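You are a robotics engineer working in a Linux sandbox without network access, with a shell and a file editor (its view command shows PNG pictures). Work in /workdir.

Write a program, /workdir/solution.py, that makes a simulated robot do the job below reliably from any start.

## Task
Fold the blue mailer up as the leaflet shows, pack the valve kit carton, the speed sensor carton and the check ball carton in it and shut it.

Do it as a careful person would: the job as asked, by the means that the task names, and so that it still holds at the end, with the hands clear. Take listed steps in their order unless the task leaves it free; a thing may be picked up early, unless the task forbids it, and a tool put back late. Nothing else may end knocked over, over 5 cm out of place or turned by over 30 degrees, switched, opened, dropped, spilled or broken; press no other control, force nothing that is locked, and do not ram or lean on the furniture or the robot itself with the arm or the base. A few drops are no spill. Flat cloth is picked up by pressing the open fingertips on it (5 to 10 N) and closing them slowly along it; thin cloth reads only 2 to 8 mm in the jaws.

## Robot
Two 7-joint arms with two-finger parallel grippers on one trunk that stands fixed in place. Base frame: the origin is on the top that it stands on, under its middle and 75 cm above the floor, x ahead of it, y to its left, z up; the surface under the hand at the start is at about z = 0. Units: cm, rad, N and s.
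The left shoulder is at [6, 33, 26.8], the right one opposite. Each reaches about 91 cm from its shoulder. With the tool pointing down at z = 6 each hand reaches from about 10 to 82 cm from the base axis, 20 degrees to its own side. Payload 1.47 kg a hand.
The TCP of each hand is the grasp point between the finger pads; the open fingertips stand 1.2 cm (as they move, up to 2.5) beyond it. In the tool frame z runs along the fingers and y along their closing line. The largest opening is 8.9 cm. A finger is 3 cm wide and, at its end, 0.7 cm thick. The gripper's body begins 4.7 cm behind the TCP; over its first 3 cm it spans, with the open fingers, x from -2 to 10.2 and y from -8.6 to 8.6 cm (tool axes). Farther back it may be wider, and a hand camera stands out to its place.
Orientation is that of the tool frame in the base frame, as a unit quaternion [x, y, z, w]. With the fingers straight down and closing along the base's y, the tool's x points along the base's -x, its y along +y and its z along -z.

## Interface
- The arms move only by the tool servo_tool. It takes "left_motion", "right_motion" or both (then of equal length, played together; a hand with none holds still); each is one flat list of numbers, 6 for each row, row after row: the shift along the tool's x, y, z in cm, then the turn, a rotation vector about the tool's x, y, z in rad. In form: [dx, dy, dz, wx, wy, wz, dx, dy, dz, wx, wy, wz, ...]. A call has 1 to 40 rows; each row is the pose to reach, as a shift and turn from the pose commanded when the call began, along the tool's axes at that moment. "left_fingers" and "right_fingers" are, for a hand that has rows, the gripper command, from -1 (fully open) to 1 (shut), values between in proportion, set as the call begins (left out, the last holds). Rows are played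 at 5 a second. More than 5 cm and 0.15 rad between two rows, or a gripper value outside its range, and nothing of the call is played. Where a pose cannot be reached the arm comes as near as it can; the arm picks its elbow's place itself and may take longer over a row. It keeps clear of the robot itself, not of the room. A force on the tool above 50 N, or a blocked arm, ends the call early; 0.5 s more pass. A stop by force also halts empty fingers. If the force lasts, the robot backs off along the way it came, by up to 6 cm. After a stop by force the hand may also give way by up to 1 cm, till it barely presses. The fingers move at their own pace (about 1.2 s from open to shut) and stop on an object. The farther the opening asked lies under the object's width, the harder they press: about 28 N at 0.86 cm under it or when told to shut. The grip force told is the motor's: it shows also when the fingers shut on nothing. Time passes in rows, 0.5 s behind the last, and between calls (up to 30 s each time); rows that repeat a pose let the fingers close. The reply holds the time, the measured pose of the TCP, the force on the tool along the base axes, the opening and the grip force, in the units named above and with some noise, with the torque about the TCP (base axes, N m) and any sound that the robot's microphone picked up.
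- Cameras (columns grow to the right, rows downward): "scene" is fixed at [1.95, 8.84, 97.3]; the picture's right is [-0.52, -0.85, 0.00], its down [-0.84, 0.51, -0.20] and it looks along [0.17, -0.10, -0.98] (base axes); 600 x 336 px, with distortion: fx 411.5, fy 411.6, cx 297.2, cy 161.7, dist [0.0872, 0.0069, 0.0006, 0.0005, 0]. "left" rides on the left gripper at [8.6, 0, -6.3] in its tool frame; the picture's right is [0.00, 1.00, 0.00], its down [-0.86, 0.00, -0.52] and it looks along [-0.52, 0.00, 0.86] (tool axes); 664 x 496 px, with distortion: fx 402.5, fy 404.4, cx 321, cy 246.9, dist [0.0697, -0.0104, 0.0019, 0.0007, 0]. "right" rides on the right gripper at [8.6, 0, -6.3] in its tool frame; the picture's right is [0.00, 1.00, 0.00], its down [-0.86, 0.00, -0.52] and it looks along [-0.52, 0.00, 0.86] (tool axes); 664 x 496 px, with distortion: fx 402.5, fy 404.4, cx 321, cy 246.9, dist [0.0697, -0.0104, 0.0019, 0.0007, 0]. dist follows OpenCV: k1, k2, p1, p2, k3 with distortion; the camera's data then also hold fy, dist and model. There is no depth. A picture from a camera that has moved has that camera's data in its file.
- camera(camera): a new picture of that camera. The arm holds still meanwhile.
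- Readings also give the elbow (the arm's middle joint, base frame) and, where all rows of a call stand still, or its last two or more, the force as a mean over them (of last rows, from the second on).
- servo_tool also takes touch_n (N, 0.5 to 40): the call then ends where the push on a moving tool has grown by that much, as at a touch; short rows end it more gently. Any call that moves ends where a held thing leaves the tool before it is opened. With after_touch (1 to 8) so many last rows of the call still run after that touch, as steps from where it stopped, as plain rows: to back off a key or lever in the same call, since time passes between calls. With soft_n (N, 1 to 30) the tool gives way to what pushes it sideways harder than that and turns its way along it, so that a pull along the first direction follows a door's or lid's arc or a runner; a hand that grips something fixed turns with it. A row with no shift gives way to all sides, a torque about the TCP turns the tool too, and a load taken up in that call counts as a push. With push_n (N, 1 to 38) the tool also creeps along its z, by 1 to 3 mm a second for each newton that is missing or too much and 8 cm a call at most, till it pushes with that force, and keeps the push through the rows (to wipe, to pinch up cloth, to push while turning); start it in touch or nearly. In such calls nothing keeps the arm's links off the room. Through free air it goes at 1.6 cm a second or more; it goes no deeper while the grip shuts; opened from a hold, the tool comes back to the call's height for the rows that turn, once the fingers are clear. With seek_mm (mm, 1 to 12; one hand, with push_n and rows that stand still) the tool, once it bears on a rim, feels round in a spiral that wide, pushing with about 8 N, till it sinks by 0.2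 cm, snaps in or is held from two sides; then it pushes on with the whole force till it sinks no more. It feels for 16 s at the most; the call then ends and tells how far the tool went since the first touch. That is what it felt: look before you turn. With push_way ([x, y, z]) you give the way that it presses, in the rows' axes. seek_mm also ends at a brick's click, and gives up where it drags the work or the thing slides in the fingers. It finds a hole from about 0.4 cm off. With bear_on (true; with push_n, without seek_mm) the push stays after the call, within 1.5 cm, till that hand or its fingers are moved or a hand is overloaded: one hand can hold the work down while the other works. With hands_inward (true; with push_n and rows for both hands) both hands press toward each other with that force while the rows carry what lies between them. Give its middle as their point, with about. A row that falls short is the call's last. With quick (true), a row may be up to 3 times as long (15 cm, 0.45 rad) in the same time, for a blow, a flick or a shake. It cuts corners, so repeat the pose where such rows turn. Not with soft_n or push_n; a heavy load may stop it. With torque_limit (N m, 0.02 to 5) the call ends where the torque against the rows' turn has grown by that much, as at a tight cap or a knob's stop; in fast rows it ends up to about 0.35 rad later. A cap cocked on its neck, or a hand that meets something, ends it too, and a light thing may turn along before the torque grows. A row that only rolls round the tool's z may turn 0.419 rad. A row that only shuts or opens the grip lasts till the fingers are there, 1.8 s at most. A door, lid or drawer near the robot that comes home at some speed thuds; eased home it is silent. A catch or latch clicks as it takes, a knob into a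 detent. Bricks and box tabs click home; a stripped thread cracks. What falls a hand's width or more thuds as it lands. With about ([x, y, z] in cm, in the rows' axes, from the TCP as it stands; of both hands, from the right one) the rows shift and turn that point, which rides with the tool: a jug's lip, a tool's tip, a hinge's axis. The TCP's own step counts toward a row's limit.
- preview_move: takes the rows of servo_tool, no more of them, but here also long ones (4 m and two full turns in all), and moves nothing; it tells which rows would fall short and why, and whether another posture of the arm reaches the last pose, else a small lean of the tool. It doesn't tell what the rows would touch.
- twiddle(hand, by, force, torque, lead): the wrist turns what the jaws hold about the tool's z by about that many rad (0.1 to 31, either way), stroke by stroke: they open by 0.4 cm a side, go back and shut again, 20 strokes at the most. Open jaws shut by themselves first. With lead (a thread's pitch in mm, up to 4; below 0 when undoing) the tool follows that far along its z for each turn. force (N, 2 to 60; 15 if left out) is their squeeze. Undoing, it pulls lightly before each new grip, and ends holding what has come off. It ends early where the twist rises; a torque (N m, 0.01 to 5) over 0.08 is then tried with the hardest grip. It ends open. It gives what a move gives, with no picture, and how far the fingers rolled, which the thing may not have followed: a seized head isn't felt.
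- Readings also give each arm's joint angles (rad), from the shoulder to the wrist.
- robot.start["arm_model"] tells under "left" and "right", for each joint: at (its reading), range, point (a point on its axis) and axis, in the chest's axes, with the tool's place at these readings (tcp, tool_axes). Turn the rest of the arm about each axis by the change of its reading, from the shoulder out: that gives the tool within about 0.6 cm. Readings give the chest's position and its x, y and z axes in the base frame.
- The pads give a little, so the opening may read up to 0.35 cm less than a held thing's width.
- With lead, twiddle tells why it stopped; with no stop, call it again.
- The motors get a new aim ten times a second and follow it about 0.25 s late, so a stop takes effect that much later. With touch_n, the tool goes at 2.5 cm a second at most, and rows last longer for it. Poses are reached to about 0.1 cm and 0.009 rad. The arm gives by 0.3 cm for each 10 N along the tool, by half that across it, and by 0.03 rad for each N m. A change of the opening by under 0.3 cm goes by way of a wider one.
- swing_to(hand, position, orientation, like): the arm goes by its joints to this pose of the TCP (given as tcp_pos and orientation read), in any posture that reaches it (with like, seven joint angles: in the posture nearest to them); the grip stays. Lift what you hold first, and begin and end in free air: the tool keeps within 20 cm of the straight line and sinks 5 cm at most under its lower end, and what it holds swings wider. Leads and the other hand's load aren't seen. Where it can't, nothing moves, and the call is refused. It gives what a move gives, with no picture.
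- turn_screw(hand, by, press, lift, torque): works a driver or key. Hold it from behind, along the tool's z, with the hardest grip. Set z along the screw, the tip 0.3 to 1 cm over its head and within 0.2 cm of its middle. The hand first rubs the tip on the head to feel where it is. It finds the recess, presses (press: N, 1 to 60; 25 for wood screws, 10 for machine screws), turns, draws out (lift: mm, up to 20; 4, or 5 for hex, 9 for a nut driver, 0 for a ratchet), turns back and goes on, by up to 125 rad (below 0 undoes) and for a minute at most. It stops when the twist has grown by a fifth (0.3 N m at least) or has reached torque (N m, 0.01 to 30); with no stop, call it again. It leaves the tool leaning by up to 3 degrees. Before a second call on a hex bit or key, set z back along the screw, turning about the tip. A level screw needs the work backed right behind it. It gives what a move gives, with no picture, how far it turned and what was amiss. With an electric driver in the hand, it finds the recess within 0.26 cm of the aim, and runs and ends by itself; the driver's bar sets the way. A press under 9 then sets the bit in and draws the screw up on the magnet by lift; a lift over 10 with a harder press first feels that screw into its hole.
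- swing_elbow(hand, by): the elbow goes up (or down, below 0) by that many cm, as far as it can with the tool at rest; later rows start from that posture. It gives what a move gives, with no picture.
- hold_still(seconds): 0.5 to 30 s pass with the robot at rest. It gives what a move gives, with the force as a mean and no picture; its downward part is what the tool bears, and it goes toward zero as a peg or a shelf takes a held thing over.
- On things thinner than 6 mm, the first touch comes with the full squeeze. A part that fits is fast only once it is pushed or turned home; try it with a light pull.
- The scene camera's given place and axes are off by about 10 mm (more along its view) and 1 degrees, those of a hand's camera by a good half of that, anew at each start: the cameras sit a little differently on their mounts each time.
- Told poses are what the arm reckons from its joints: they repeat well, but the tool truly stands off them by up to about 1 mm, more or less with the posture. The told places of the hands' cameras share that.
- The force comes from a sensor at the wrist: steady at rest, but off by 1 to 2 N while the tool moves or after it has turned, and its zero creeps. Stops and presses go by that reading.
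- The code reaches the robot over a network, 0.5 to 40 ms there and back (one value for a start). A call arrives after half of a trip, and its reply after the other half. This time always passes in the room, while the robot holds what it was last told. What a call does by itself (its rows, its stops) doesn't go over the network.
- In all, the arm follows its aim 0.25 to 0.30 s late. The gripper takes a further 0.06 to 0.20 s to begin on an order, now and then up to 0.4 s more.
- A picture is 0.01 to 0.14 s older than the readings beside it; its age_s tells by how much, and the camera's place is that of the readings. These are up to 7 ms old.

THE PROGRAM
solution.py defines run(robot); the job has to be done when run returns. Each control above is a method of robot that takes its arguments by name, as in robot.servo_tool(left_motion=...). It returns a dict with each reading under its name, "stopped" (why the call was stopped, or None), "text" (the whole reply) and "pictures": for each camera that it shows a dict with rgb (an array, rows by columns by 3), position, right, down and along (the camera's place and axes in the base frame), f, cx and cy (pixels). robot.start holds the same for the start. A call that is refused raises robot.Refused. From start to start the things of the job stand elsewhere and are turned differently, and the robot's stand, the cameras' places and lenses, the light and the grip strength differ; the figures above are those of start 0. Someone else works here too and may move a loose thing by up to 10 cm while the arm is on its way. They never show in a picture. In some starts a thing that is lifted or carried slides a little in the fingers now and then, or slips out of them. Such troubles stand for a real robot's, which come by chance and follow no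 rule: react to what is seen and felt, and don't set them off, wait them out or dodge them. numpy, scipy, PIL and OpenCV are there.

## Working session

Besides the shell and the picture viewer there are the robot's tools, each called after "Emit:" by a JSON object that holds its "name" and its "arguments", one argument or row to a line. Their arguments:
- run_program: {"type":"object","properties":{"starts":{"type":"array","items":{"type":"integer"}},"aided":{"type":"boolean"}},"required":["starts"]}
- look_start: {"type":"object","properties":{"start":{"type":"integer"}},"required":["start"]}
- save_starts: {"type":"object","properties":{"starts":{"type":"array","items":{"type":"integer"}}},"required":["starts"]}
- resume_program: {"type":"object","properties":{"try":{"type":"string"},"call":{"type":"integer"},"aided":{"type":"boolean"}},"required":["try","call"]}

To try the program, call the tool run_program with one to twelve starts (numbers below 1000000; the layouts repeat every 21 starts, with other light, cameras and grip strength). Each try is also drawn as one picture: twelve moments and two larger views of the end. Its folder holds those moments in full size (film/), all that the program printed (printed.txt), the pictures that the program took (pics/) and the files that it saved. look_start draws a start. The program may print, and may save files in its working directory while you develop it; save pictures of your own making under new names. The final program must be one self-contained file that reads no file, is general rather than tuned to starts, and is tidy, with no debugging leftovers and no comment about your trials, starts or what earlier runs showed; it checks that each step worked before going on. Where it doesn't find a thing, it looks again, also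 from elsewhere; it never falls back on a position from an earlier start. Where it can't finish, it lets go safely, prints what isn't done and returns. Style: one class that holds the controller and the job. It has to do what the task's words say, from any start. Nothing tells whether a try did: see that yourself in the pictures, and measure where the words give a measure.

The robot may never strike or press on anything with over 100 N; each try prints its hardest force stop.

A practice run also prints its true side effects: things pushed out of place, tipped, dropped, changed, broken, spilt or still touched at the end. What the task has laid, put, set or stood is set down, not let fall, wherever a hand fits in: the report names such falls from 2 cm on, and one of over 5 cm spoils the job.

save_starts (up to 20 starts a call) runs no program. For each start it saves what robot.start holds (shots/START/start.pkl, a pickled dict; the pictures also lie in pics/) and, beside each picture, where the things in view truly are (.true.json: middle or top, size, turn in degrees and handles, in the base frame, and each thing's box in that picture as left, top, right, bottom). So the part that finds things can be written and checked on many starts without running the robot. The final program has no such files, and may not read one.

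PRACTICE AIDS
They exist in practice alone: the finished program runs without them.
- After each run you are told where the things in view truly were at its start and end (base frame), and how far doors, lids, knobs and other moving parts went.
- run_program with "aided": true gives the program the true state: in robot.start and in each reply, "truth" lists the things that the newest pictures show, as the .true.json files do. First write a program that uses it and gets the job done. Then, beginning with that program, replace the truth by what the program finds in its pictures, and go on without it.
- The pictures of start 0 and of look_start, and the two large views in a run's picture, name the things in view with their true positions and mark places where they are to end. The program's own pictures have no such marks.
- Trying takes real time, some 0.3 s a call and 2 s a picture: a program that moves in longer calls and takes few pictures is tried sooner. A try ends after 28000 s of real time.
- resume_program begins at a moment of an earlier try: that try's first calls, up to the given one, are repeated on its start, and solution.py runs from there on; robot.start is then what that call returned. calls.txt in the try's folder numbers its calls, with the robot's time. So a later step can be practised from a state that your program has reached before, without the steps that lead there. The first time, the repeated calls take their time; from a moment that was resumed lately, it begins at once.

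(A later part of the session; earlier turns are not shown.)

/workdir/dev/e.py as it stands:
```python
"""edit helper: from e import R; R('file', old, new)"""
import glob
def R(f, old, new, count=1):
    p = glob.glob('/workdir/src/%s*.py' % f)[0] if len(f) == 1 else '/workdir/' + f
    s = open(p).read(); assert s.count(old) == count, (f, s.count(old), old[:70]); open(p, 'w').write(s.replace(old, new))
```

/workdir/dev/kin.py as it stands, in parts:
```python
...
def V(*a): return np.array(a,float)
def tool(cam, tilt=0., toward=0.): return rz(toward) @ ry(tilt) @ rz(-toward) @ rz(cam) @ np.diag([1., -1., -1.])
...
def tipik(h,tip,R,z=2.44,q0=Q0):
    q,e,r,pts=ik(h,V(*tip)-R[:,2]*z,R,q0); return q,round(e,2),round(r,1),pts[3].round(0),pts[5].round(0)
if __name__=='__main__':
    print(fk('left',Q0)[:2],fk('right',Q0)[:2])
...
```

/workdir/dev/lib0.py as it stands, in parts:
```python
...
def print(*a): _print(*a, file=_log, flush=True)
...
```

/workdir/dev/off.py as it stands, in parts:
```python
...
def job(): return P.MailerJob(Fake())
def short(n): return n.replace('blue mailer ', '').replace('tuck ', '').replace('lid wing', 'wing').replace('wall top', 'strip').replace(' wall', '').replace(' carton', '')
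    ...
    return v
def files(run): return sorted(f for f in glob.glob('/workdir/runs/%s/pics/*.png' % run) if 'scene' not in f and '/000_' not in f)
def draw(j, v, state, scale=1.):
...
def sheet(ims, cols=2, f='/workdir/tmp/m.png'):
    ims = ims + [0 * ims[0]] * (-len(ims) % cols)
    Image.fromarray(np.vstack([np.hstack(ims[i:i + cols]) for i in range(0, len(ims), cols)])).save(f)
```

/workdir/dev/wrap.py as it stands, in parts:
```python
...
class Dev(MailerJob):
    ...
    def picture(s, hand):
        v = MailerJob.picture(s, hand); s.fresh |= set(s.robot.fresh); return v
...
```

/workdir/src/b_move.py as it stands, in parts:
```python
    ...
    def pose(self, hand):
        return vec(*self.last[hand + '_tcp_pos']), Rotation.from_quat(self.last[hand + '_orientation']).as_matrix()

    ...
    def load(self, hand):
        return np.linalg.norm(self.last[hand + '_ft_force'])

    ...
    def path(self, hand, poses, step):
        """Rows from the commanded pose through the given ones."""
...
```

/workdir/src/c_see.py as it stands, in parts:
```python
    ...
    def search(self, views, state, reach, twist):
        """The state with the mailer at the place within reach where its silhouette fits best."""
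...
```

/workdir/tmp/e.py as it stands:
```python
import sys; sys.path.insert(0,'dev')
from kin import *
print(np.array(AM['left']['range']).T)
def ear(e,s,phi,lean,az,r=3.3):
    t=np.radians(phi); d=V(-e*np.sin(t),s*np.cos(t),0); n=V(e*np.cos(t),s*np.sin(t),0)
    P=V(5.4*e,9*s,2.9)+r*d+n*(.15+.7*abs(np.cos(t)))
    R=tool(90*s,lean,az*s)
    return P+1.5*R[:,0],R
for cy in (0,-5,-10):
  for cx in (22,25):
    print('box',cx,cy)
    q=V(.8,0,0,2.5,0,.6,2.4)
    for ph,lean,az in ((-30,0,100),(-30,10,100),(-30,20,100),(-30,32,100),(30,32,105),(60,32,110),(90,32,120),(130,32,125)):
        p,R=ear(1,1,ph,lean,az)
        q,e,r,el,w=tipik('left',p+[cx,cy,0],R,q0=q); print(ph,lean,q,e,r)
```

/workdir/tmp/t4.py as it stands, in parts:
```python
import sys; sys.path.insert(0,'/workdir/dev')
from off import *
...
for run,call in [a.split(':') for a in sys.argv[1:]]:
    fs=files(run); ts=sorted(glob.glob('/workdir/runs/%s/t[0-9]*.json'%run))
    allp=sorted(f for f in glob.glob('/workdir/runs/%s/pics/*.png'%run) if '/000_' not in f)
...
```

```bash
cd /workdir && cat > tmp/ed1.py <<'EOF'
from e import R
# --- controller: the commanded pose
R('b' if False else 'src/b_move.py', '''        for hand, rows in paths.items():
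            self.aim[hand] = rows[:40][-1]
            if stop or 'push_n' in options:
                self.aim[hand] = self.pose(hand)
                self.strained.add(hand)
            elif hand in self.strained and self.load(hand) < 5.5:
                self.aim[hand] = self.pose(hand)
                self.strained.remove(hand)
        done = min(count, 40)
        if stop and 'left the tool' in stop:
            if holding:
                return True
            done = int(re.search(r'row (\\d+)', stop).group(1)) - 1
        elif stop and 'touch_n' in options:
''', '''        row = re.search(r'row (\\d+)', stop or '')
        done = int(row.group(1)) if row else min(count, 40)
        for hand, rows in paths.items():
            self.note_aim(hand, rows[min(done, count) - 1], stop or '', 'push_n' in options)
        if stop and 'left the tool' in stop:
            if holding:
                return True
            done -= 1
        elif stop and 'touch_n' in options:
''')
R('src/b_move.py', '''    def play(self, paths''', '''    def note_aim(self, hand, row, stop, pushed):
        """Keep track of the commanded pose, from which the rows count. A stop or a push shifts it off the
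        last row by an amount that only shows once the hand is free of load."""
        point, axes = self.pose(hand)
        free = self.load(hand) < 5.5
        known = not (stop or pushed or free and (hand in self.strained or np.linalg.norm(point - row[0]) > .25))
        self.aim[hand] = row[0] if known else point, axes if 'now the measured' in stop else row[1]
        if stop or pushed:
            self.strained.add(hand)
        elif free:
            self.strained.discard(hand)

    def play(self, paths''')
EOF
ls src; grep -n "def play" src/*; sed -i 's#src/b_move.py#'"$(grep -l 'def play' src/*)"'#g' tmp/ed1.py; PYTHONPATH=dev python3 tmp/ed1.py
PYTHONPATH=dev python3 -c "
from kin import *
for lean,cam in ((12,-90),(24,-90),(24,-70),(24,-110)):
    print(lean,cam,tipik('right',(23.5,2.5,0.6),tool(cam,lean,cam),1.3,V(0,-.4,.8,2.6,.5,.8,2.1)))
"; dev/g 070 46 44 75 140 | head -50
```

```text
a_head.py
b_move.py
c_see.py
d_cartons.py
e_fold.py
src/b_move.py:44:    def play(self, paths, gaps=None, holding=False, **options):
[[-3.05 -2.02 -3.05 -0.05 -3.05 -1.66 -3.05]
 [ 3.05  2.06  3.05  3.16  3.05  3.11  3.05]]
box 22 0
-30 0 [ 0.71 -0.16 -0.01  2.81 -0.    0.49  2.27] 0.0 0.0
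-30 10 [ 0.73 -0.21 -0.06  2.92  0.34  0.32  1.94] 0.0 0.0
-30 20 [ 0.83 -0.21 -0.12  2.95  1.    0.23  1.33] 0.0 0.0
-30 32 [ 0.74 -0.18 -0.13  2.93  1.61  0.37  0.63] 0.0 0.0
30 32 [ 0.85 -0.3  -0.12  3.03  1.83  0.27  0.52] 0.0 0.0
60 32 [ 0.96 -0.3  -0.09  3.02  2.16  0.19  0.32] 0.0 0.0
90 32 [ 0.97 -0.22 -0.03  2.92  2.72  0.12 -0.2 ] 0.0 0.0
130 32 [ 0.94 -0.16 -0.    2.84  3.02  0.1  -0.51] 0.0 0.0
box 25 0
-30 0 [ 0.66 -0.09 -0.01  2.73 -0.    0.5   2.22] 0.0 0.0
-30 10 [ 0.67 -0.13 -0.04  2.84  0.36  0.33  1.85] 0.0 0.0
-30 20 [ 0.71 -0.13 -0.08  2.86  0.99  0.27  1.26] 0.0 0.0
-30 32 [ 0.62 -0.1  -0.09  2.85  1.54  0.41  0.64] 0.0 0.0
30 32 [ 0.71 -0.21 -0.08  2.96  1.73  0.33  0.53] 0.0 0.0
60 32 [ 0.83 -0.23 -0.06  2.96  2.    0.24  0.38] 0.0 0.0
90 32 [ 0.9  -0.17 -0.02  2.87  2.51  0.14 -0.04] 0.0 0.0
130 32 [ 0.89 -0.1  -0.    2.79  2.8   0.11 -0.33] 0.0 0.0
box 22 -5
-30 0 [ 0.81 -0.05  0.    2.7   0.    0.5   2.38] 0.0 0.0
-30 10 [ 0.83 -0.1  -0.02  2.82  0.33  0.3   2.07] 0.0 0.0
-30 20 [ 0.92 -0.1  -0.05  2.85  1.08  0.19  1.4 ] 0.0 0.0
-30 32 [ 0.84 -0.08 -0.06  2.82  1.79  0.32  0.63] 0.0 0.0
30 32 [ 0.94 -0.16 -0.04  2.89  2.06  0.24  0.45] 0.0 0.0
60 32 [ 1.02 -0.14 -0.02  2.86  2.38  0.17  0.21] 0.0 0.0
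90 32 [ 1.   -0.08  0.01  2.77  2.96  0.1  -0.37] 0.0 0.0
130 32 [-0.18 -0.1   1.27  2.7   3.02  0.09 -0.34] 0.01 0.0
box 25 -5
-30 0 [ 0.76  0.01 -0.    2.62  0.    0.51  2.32] 0.0 0.0
-30 10 [ 0.75 -0.04 -0.01  2.74  0.34  0.32  1.99] 0.0 0.0
-30 20 [ 0.8  -0.04 -0.02  2.77  1.03  0.23  1.36] 0.0 0.0
-30 32 [ 0.73 -0.02 -0.03  2.75  1.68  0.35  0.66] 0.0 0.0
30 32 [ 0.82 -0.1  -0.02  2.84  1.92  0.28  0.51] 0.0 0.0
60 32 [ 0.92 -0.1  -0.    2.82  2.2   0.2   0.32] 0.0 0.0
90 32 [ 0.95 -0.04  0.01  2.72  2.73  0.11 -0.19] 0.0 0.0
130 32 [ 1.53  0.02 -0.57  2.64  3.02  0.08 -0.49] 0.01 0.0
box 22 -10
-30 0 [ 0.89  0.05  0.01  2.56 -0.    0.52  2.47] 0.0 0.0
-30 10 [0.89 0.   0.01 2.7  0.29 0.3  2.2 ] 0.0 0.0
-30 20 [0.96 0.01 0.02 2.74 1.06 0.16 1.52] 0.0 0.0
-30 32 [0.9  0.02 0.01 2.7  1.89 0.26 0.64] 0.0 0.0
30 32 [ 0.99 -0.03  0.02  2.75  2.2   0.19  0.42] 0.0 0.0
60 32 [ 1.06 -0.01  0.03  2.7   2.53  0.13  0.14] 0.0 0.0
90 32 [ 1.98  0.06 -0.87  2.62  3.02  0.07 -0.33] 0.01 0.0
130 32 [ 2.15  0.18 -0.98  2.55  3.02  0.05 -0.23] 0.0 0.0
box 25 -10
-30 0 [ 0.84  0.11  0.    2.5  -0.    0.54  2.42] 0.0 0.0
-30 10 [0.82 0.06 0.01 2.63 0.29 0.32 2.13] 0.0 0.0
-30 20 [0.85 0.05 0.04 2.67 0.99 0.2  1.5 ] 0.0 0.0
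-30 32 [0.8  0.07 0.03 2.64 1.77 0.29 0.7 ] 0.0 0.0
30 32 [0.89 0.01 0.04 2.71 2.05 0.22 0.5 ] 0.0 0.0
60 32 [0.97 0.02 0.04 2.67 2.34 0.15 0.28] 0.0 0.0
90 32 [ 1.02  0.08  0.    2.56  2.94  0.06 -0.34] 0.0 0.0
130 32 [ 1.6   0.15 -0.53  2.5   3.02  0.04 -0.36] 0.0 0.0
12 -90 (array([ 0.41,  0.19,  0.63,  2.68, -0.02,  0.13,  2.62]), np.float64(0.0), np.float64(0.0), array([ 14., -26.,  55.]), array([20., -9., 25.]))
24 -90 (array([-0.  ,  0.33,  1.02,  2.8 ,  0.21, -0.19,  2.3 ]), np.float64(0.0), np.float64(0.0), array([ 18., -29.,  54.]), array([ 18., -13.,  22.]))
24 -70 (array([0.18, 0.25, 0.91, 2.64, 1.04, 0.14, 1.24]), np.float64(0.0), np.float64(0.0), array([ 16., -27.,  54.]), array([20., -8., 25.]))
24 -110 (array([ 0.4 ,  0.27,  0.8 ,  2.81,  0.52, -0.33,  2.53]), np.float64(0.0), np.float64(0.0), array([ 15., -25.,  54.]), array([ 14., -11.,  22.]))
 44 find_carton:672 r [ 0.95 -31.74 27.01] F [-0 0 -0] g 8.88 
* 45 cartons
 46 find_carton:672 l [16.68 16.57 25.6 ] F [-0 -0 0] g 0.0 
* 47 cartons speed [ 4.16 -16.9 ] 100 m0.05 e0.1 z0.9
 48 travel:256 r [ -2.92 -33.01 12.63] F [-0 -0 -0] g 8.88 J[ 0.6 -0.9 0.4 3 0.6 1.5 0.5] 
* 49 cartons
 50 pick:691 r [ 0.97 -31.76 16.66] F [ 0 -0 -0] g 8.88 
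* 51 cartons
 52 find_carton:672 r [ 0.93 -31.79 26.99] F [ 0 0 -0] g 8.88 
* 53 cartons
 54 find_carton:672 l [16.68 16.57 25.6 ] F [-0 0 0] g 0.0 
* 55 cartons speed [ 4.16 -16.91] 100 m0.05 e0.1 z0.9
 56 travel:256 r [ -2.91 -33 12.63] F [-0 0 0] g 8.88 J[ 0.6 -0.9 0.4 3 0.6 1.5 0.5] 
* 57 cartons
 58 pick:691 r [ 0.98 -31.77 16.69] F [-0 -0 -0] g 8.88 
* 59 cartons
 60 find_carton:672 r [ 0.96 -31.78 27.05] F [ 0 0 -0] g 8.88 
* 61 cartons
 62 find_carton:672 l [16.68 16.57 25.6 ] F [-0 -0 0] g 0.0 
* 63 cartons speed [ 4.14 -16.93] 100 m0.04 e0.1 z0.9
 64 travel:256 r [ -2.91 -32.98 12.63] F [-0 0 -0] g 8.88 J[ 0.6 -0.9 0.5 3 0.6 1.5 0.4] 
* 65 cartons
 66 pick:691 r [ 0.95 -31.85 16.69] F [0 0 0] g 8.88 
* 67 cartons
 68 find_carton:672 r [ 0.96 -31.83 26.99] F [0 0 0] g 8.88 
* 69 cartons
 70 find_carton:672 l [16.68 16.57 25.6 ] F [-0 -0 0] g 0.0 
* 71 cartons speed [ 4.16 -16.9 ] 100 m0.05 e0.1 z0.9
 72 travel:256 r [ -2.94 -32.94 12.65] F [0 0 0] g 8.88 J[ 0.6 -0.9 0.5 3 0.7 1.5 0.4] 
* 73 cartons
 74 pick:691 r [ 0.96 -31.76 16.63] F [ 0 0 -0] g 8.88 
* 75 cartonsTraceback (most recent call last):
  File "/workdir/tmp/ed1.py", line 3, in <module>
    R('b' if False else 'src/b_move.py', '''        for hand, rows in paths.items():
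    ~^^^^^^^^^^^^^^^^^^^^^^^^^^^^^^^^^^^^^^^^^^^^^^^^^^^^^^^^^^^^^^^^^^^^^^^^^^^^^^^
                self.aim[hand] = rows[:40][-1]
                ^^^^^^^^^^^^^^^^^^^^^^^^^^^^^^
    ...<20 lines>...
            elif stop and 'touch_n' in options:
            ^^^^^^^^^^^^^^^^^^^^^^^^^^^^^^^^^^^
    ''')
    ^^^^
TypeError: 'numpy.ndarray' object is not callable
```

```bash
cd /workdir && rm tmp/e.py && PYTHONPATH=dev python3 tmp/ed1.py && cat > tmp/t5.py <<'EOF'
import sys; sys.path.insert(0,'/workdir/dev')
from off import *
def pic(j,run,call):
    ts=sorted(glob.glob('/workdir/runs/%s/t[0-9]*.json'%run))
    allp=sorted(f for f in glob.glob('/workdir/runs/%s/pics/*.png'%run) if '/000_' not in f)
    k=[int(os.path.basename(t)[1:-5]) for t in ts].index(int(call))
    j.robot.pic=load(allp[k]); v=j.picture('left' if 'left' in os.path.basename(allp[k]) else 'right'); v['file']=allp[k]
    d=json.load(open(ts[k])); v['state']=d['state']; v['T']={short(x['name']): x for x in d['truth'] or []}
    return v
if __name__=='__main__':
    j=job(); sheet([cv2.resize(pic(j,*a.split(':'))['rgb'],None,fx=.7,fy=.7) for a in sys.argv[1:]],3)
EOF
python3 tmp/t5.py 070_start46:49 070_start46:51 070_start46:47
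```

```text
(no output)
```

View /workdir/tmp/m.png

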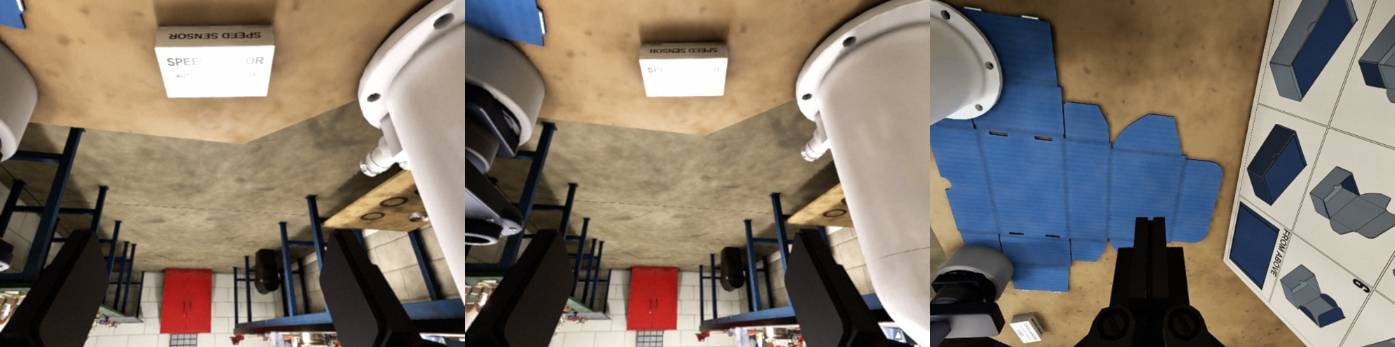

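```bash
cd /workdir && for s in 48 50 51; do echo "## $s"; awk '/===== 8/,/===== 9/' runs/070_start$s/log.txt | sed -E 's/<[^ ]*//; s/stopped in row ([0-9]+) \((left|right) hand\): /STOP\1 /; s/ was asked.*as far along as//; s/\. +/ /g; s/\.\]/]/; s/ +/ /g; s/ERR.*//; s/J\[.*//' | tail -n +6 | grep -v "travel\|look:\|lift:" | cut -c1-165 | if [ $s = 48 ]; then head -34; else grep "locate\|first_side\|tuck_side\|grip" | sed -n '2,4p;6,22p' | cut -c1-130; fi; done
```

```text
## 48
 166 grip:226 l [-5.36 6.17 2.45] F [-0 0 0] g 2.48 
 167 grip:226 l [-5.32 6.16 2.56] F [0 0 0] g 0.27 
* 170 locate OK (98, 3) [29.14 4.94 0.18] err [ 0.03 -0.06] front 90/90, back 74/73?, lid -2?, flap 5?, Lfe 78/78?, Lbe 75/76?, Rfe 81/79, Rbe 73, Router 18
 171 pivot:300 l [-6.01 6.27 2.4 ] F [-1 1 2] g 0.27 
 172 grip:226 l [-6 6.26 2.38] F [-0 0 0] g 3.0 
 173 let_go:987 l [-7.55 6.24 11.37] F [0 0 0] g 3.0 
 174 trace:276 l [-0.93 16.02 16.96] F [-0 0 0] g 3.0 
* 178 locate OK (89, 5) [29.08 5 -0.18] err [0.05 0 ] front 80/76, back 75?, lid -2/0?, flap 5/4?, Lfe 78/78?, Lbe 77/76, Rfe 81?, Rbe 73?, Router 18?
 179 trace:276 l [0.39 8.98 2.07] F [-0 -0 0] g 5.0 
 180 grip:226 l [0.41 8.96 1.89] F [ 0 -0 0] g 0.32 
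* 181 locate OK (88, 0) [29.52 4.62 2.48] err [ 0.02 -0.08] front 76/76?, back 73/73?, lid -2/0?, flap 5?, Lfe 78/86?, Lbe 77/87?, Rfe 80, Rbe 73?, Router 20
 182 plough_side:1057 r [ -0.02 -26.69 3.11] F [ 1 -1 0] g 5.75 
 183 plough_side:1058 r [ 0.04 -13 11.8 ] F [ 0 -2 -0] g 5.75 
 184 fold_first_side:1109 l [0.44 9.22 1.25] F [-2 2 13] g 0.32 
 185 tuck_side:1070 r [ 0.02 -7.77 7.31] F [ 1 -0 3] g 5.8 
 186 tuck_side:1071 r [-0.05 -7.15 4.6 ] F [ 1 -1 2] g 5.84 
 187 tuck_side:1072 r [-0.07 -7.17 4.6 ] F [-1 -1 1] g 4.37 
 188 grip:226 r [-0.05 -7.16 4.6 ] F [-0 -1 1] g 4.37 
 189 tuck_side:1074 r [-0.04 -8.95 1.24] F [-0 0 0] g 4.37 
 190 tuck_side:1076 r [ 0.07 -9.1 1.22] F [ 3 -1 0] g 0.97 
 191 grip:226 r [ 0.08 -9.09 1.22] F [ 3 -1 -0] g 0.97 
 192 grip:226 r [-0.03 -8.99 1.26] F [ 1 -0 0] g 3.04 
 193 tuck_side:1079 r [ 0 -9.03 8.03] F [ 1 -1 0] g 3.04 
 194 grip:226 r [ 0.02 -9.02 8.11] F [ 1 -1 0] g 0.0 
 195 tuck_side:1081 r [-0.02 -8.88 7.23] F [ 1 -1 0] g 0.0 
 196 tuck_side:1082 r [ 0.03 -8.76 7.03] F [-0 0 2] g 0.0 STOP5 TOUCH
 197 tuck_side:1083 r [ 0.05 -8.85 9 ] F [-0 -0 -0] g 0.0 
!!!!! Trouble('the tabs of the right side wall did not click home') 
 198 grip:226 l [0.48 9.13 1.09] F [-0 0 -0] g 3.0 
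 200 grip:226 r [ 0.03 -8.89 8.92] F [-0 -0 0] g 3.0 
end 423.1 14:41:11
## 50
 155 grip:226 l [-5.27 6.16 2.64] F [ 1 -0 1] g 0.29 
* 158 locate OK (83, 3) [29.19 4.98 -0.14] err [0.1 0.04] front 90/90, back 75/73?, lid -1/0?, flap 5?, Lfe 78/78?, Lbe 76/76?, Rf
 160 grip:226 l [-6.02 6.14 2.45] F [1 0 0] g 3.01 
 168 grip:226 l [0.47 8.85 1.95] F [ 2 -0 -0] g 0.32 
* 169 locate OK (69, 0) [29.66 4.54 2.95] err [ 0.07 -0.03] front 75/77?, back 73/73?, lid -1/0?, flap 5?, Lfe 78/84?, Lbe 77/86?,
 172 fold_first_side:1109 l [0.45 9.28 1 ] F [-1 2 11] g 0.32 
 173 tuck_side:1070 r [-0.03 -7.78 7.17] F [ 1 -0 1] g 5.8 
 174 tuck_side:1071 r [-0.02 -7.1 4.63] F [-0 -0 3] g 5.89 
 175 tuck_side:1072 r [-0.1 -7.11 4.59] F [ 0 -0 2] g 4.28 
 176 grip:226 r [-0.1 -7.12 4.58] F [-0 -0 2] g 4.28 
 177 tuck_side:1074 r [-0.07 -8.79 1.36] F [-1 3 3] g 4.32 
 178 tuck_side:1076 r [ 0.11 -8.99 1.44] F [ 1 -1 6] g 0.95 
 179 grip:226 r [ 0.13 -8.97 1.43] F [ 1 -1 7] g 0.95 
 180 grip:226 r [ 0.13 -8.97 1.45] F [-0 0 -0] g 3.04 
 181 tuck_side:1079 r [-0.05 -8.99 8.05] F [-0 0 -1] g 3.04 
 182 grip:226 r [-0.06 -8.98 8.09] F [-0 -0 -0] g 0.0 
 183 tuck_side:1081 r [-0.1 -8.87 7.22] F [ 0 0 -0] g 0.0 
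 184 tuck_side:1082 r [-0.04 -8.8 6.87] F [-0 -0 1] g 0.0 STOP6 TOUCH heard: click, click
 185 tuck_side:1083 r [-0.01 -8.89 8.86] F [-0 -0 -0] g 0.0 
## 51
 177 grip:226 l [-5.34 6.26 2.64] F [ 0 -0 1] g 0.26 
* 180 locate OK (84, 12) [29.12 5.05 0.17] err [ 0.12 -0.16] front 91/90, back 76/74?, lid -1?, flap 5?, Lfe 78/78?, Lbe 75/76?, R
 182 grip:226 l [-5.99 6.24 2.48] F [ 0 -0 -0] g 3.0 
 190 grip:226 l [0.43 8.98 1.92] F [0 0 1] g 0.33 
* 191 locate OK (72, 9) [29.49 4.79 3.27] err [-0.06 -0.11] front 78/78?, back 73/73?, lid -2/1?, flap 5?, Lfe 78/86?, Lbe 77/87?,
 194 fold_first_side:1109 l [0.51 9.28 1.07] F [-3 2 12] g 0.33 
 195 tuck_side:1070 r [ 0.03 -7.86 7.11] F [5 1 4] g 5.81 
 196 tuck_side:1071 r [ 0.06 -7.19 4.58] F [4 0 5] g 5.87 
 197 tuck_side:1072 r [ 0.01 -7.23 4.49] F [4 0 4] g 4.29 
 198 grip:226 r [ 0.01 -7.25 4.47] F [3 1 4] g 4.29 
 199 tuck_side:1074 r [ 0.04 -8.88 1.26] F [4 4 5] g 4.32 
 200 tuck_side:1076 r [ 0.17 -9.08 1.26] F [6 1 6] g 0.99 
 201 grip:226 r [ 0.22 -9.07 1.26] F [6 1 6] g 0.96 
 202 grip:226 r [ 0.24 -9.08 1.27] F [4 1 2] g 3.04 
 203 tuck_side:1079 r [ 0.08 -9.04 8 ] F [ 3 -0 2] g 3.04 
 204 grip:226 r [ 0.09 -9.04 7.95] F [4 0 2] g 0.0 
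 205 tuck_side:1081 r [ 0.08 -8.95 7.11] F [4 0 2] g 0.0 
 206 tuck_side:1082 r [ 0.02 -8.93 6.8 ] F [-1 0 2] g 0.0 STOP6 TOUCH heard: click, click
 207 tuck_side:1083 r [-0.02 -8.94 8.75] F [-0 0 0] g 0.0 
```

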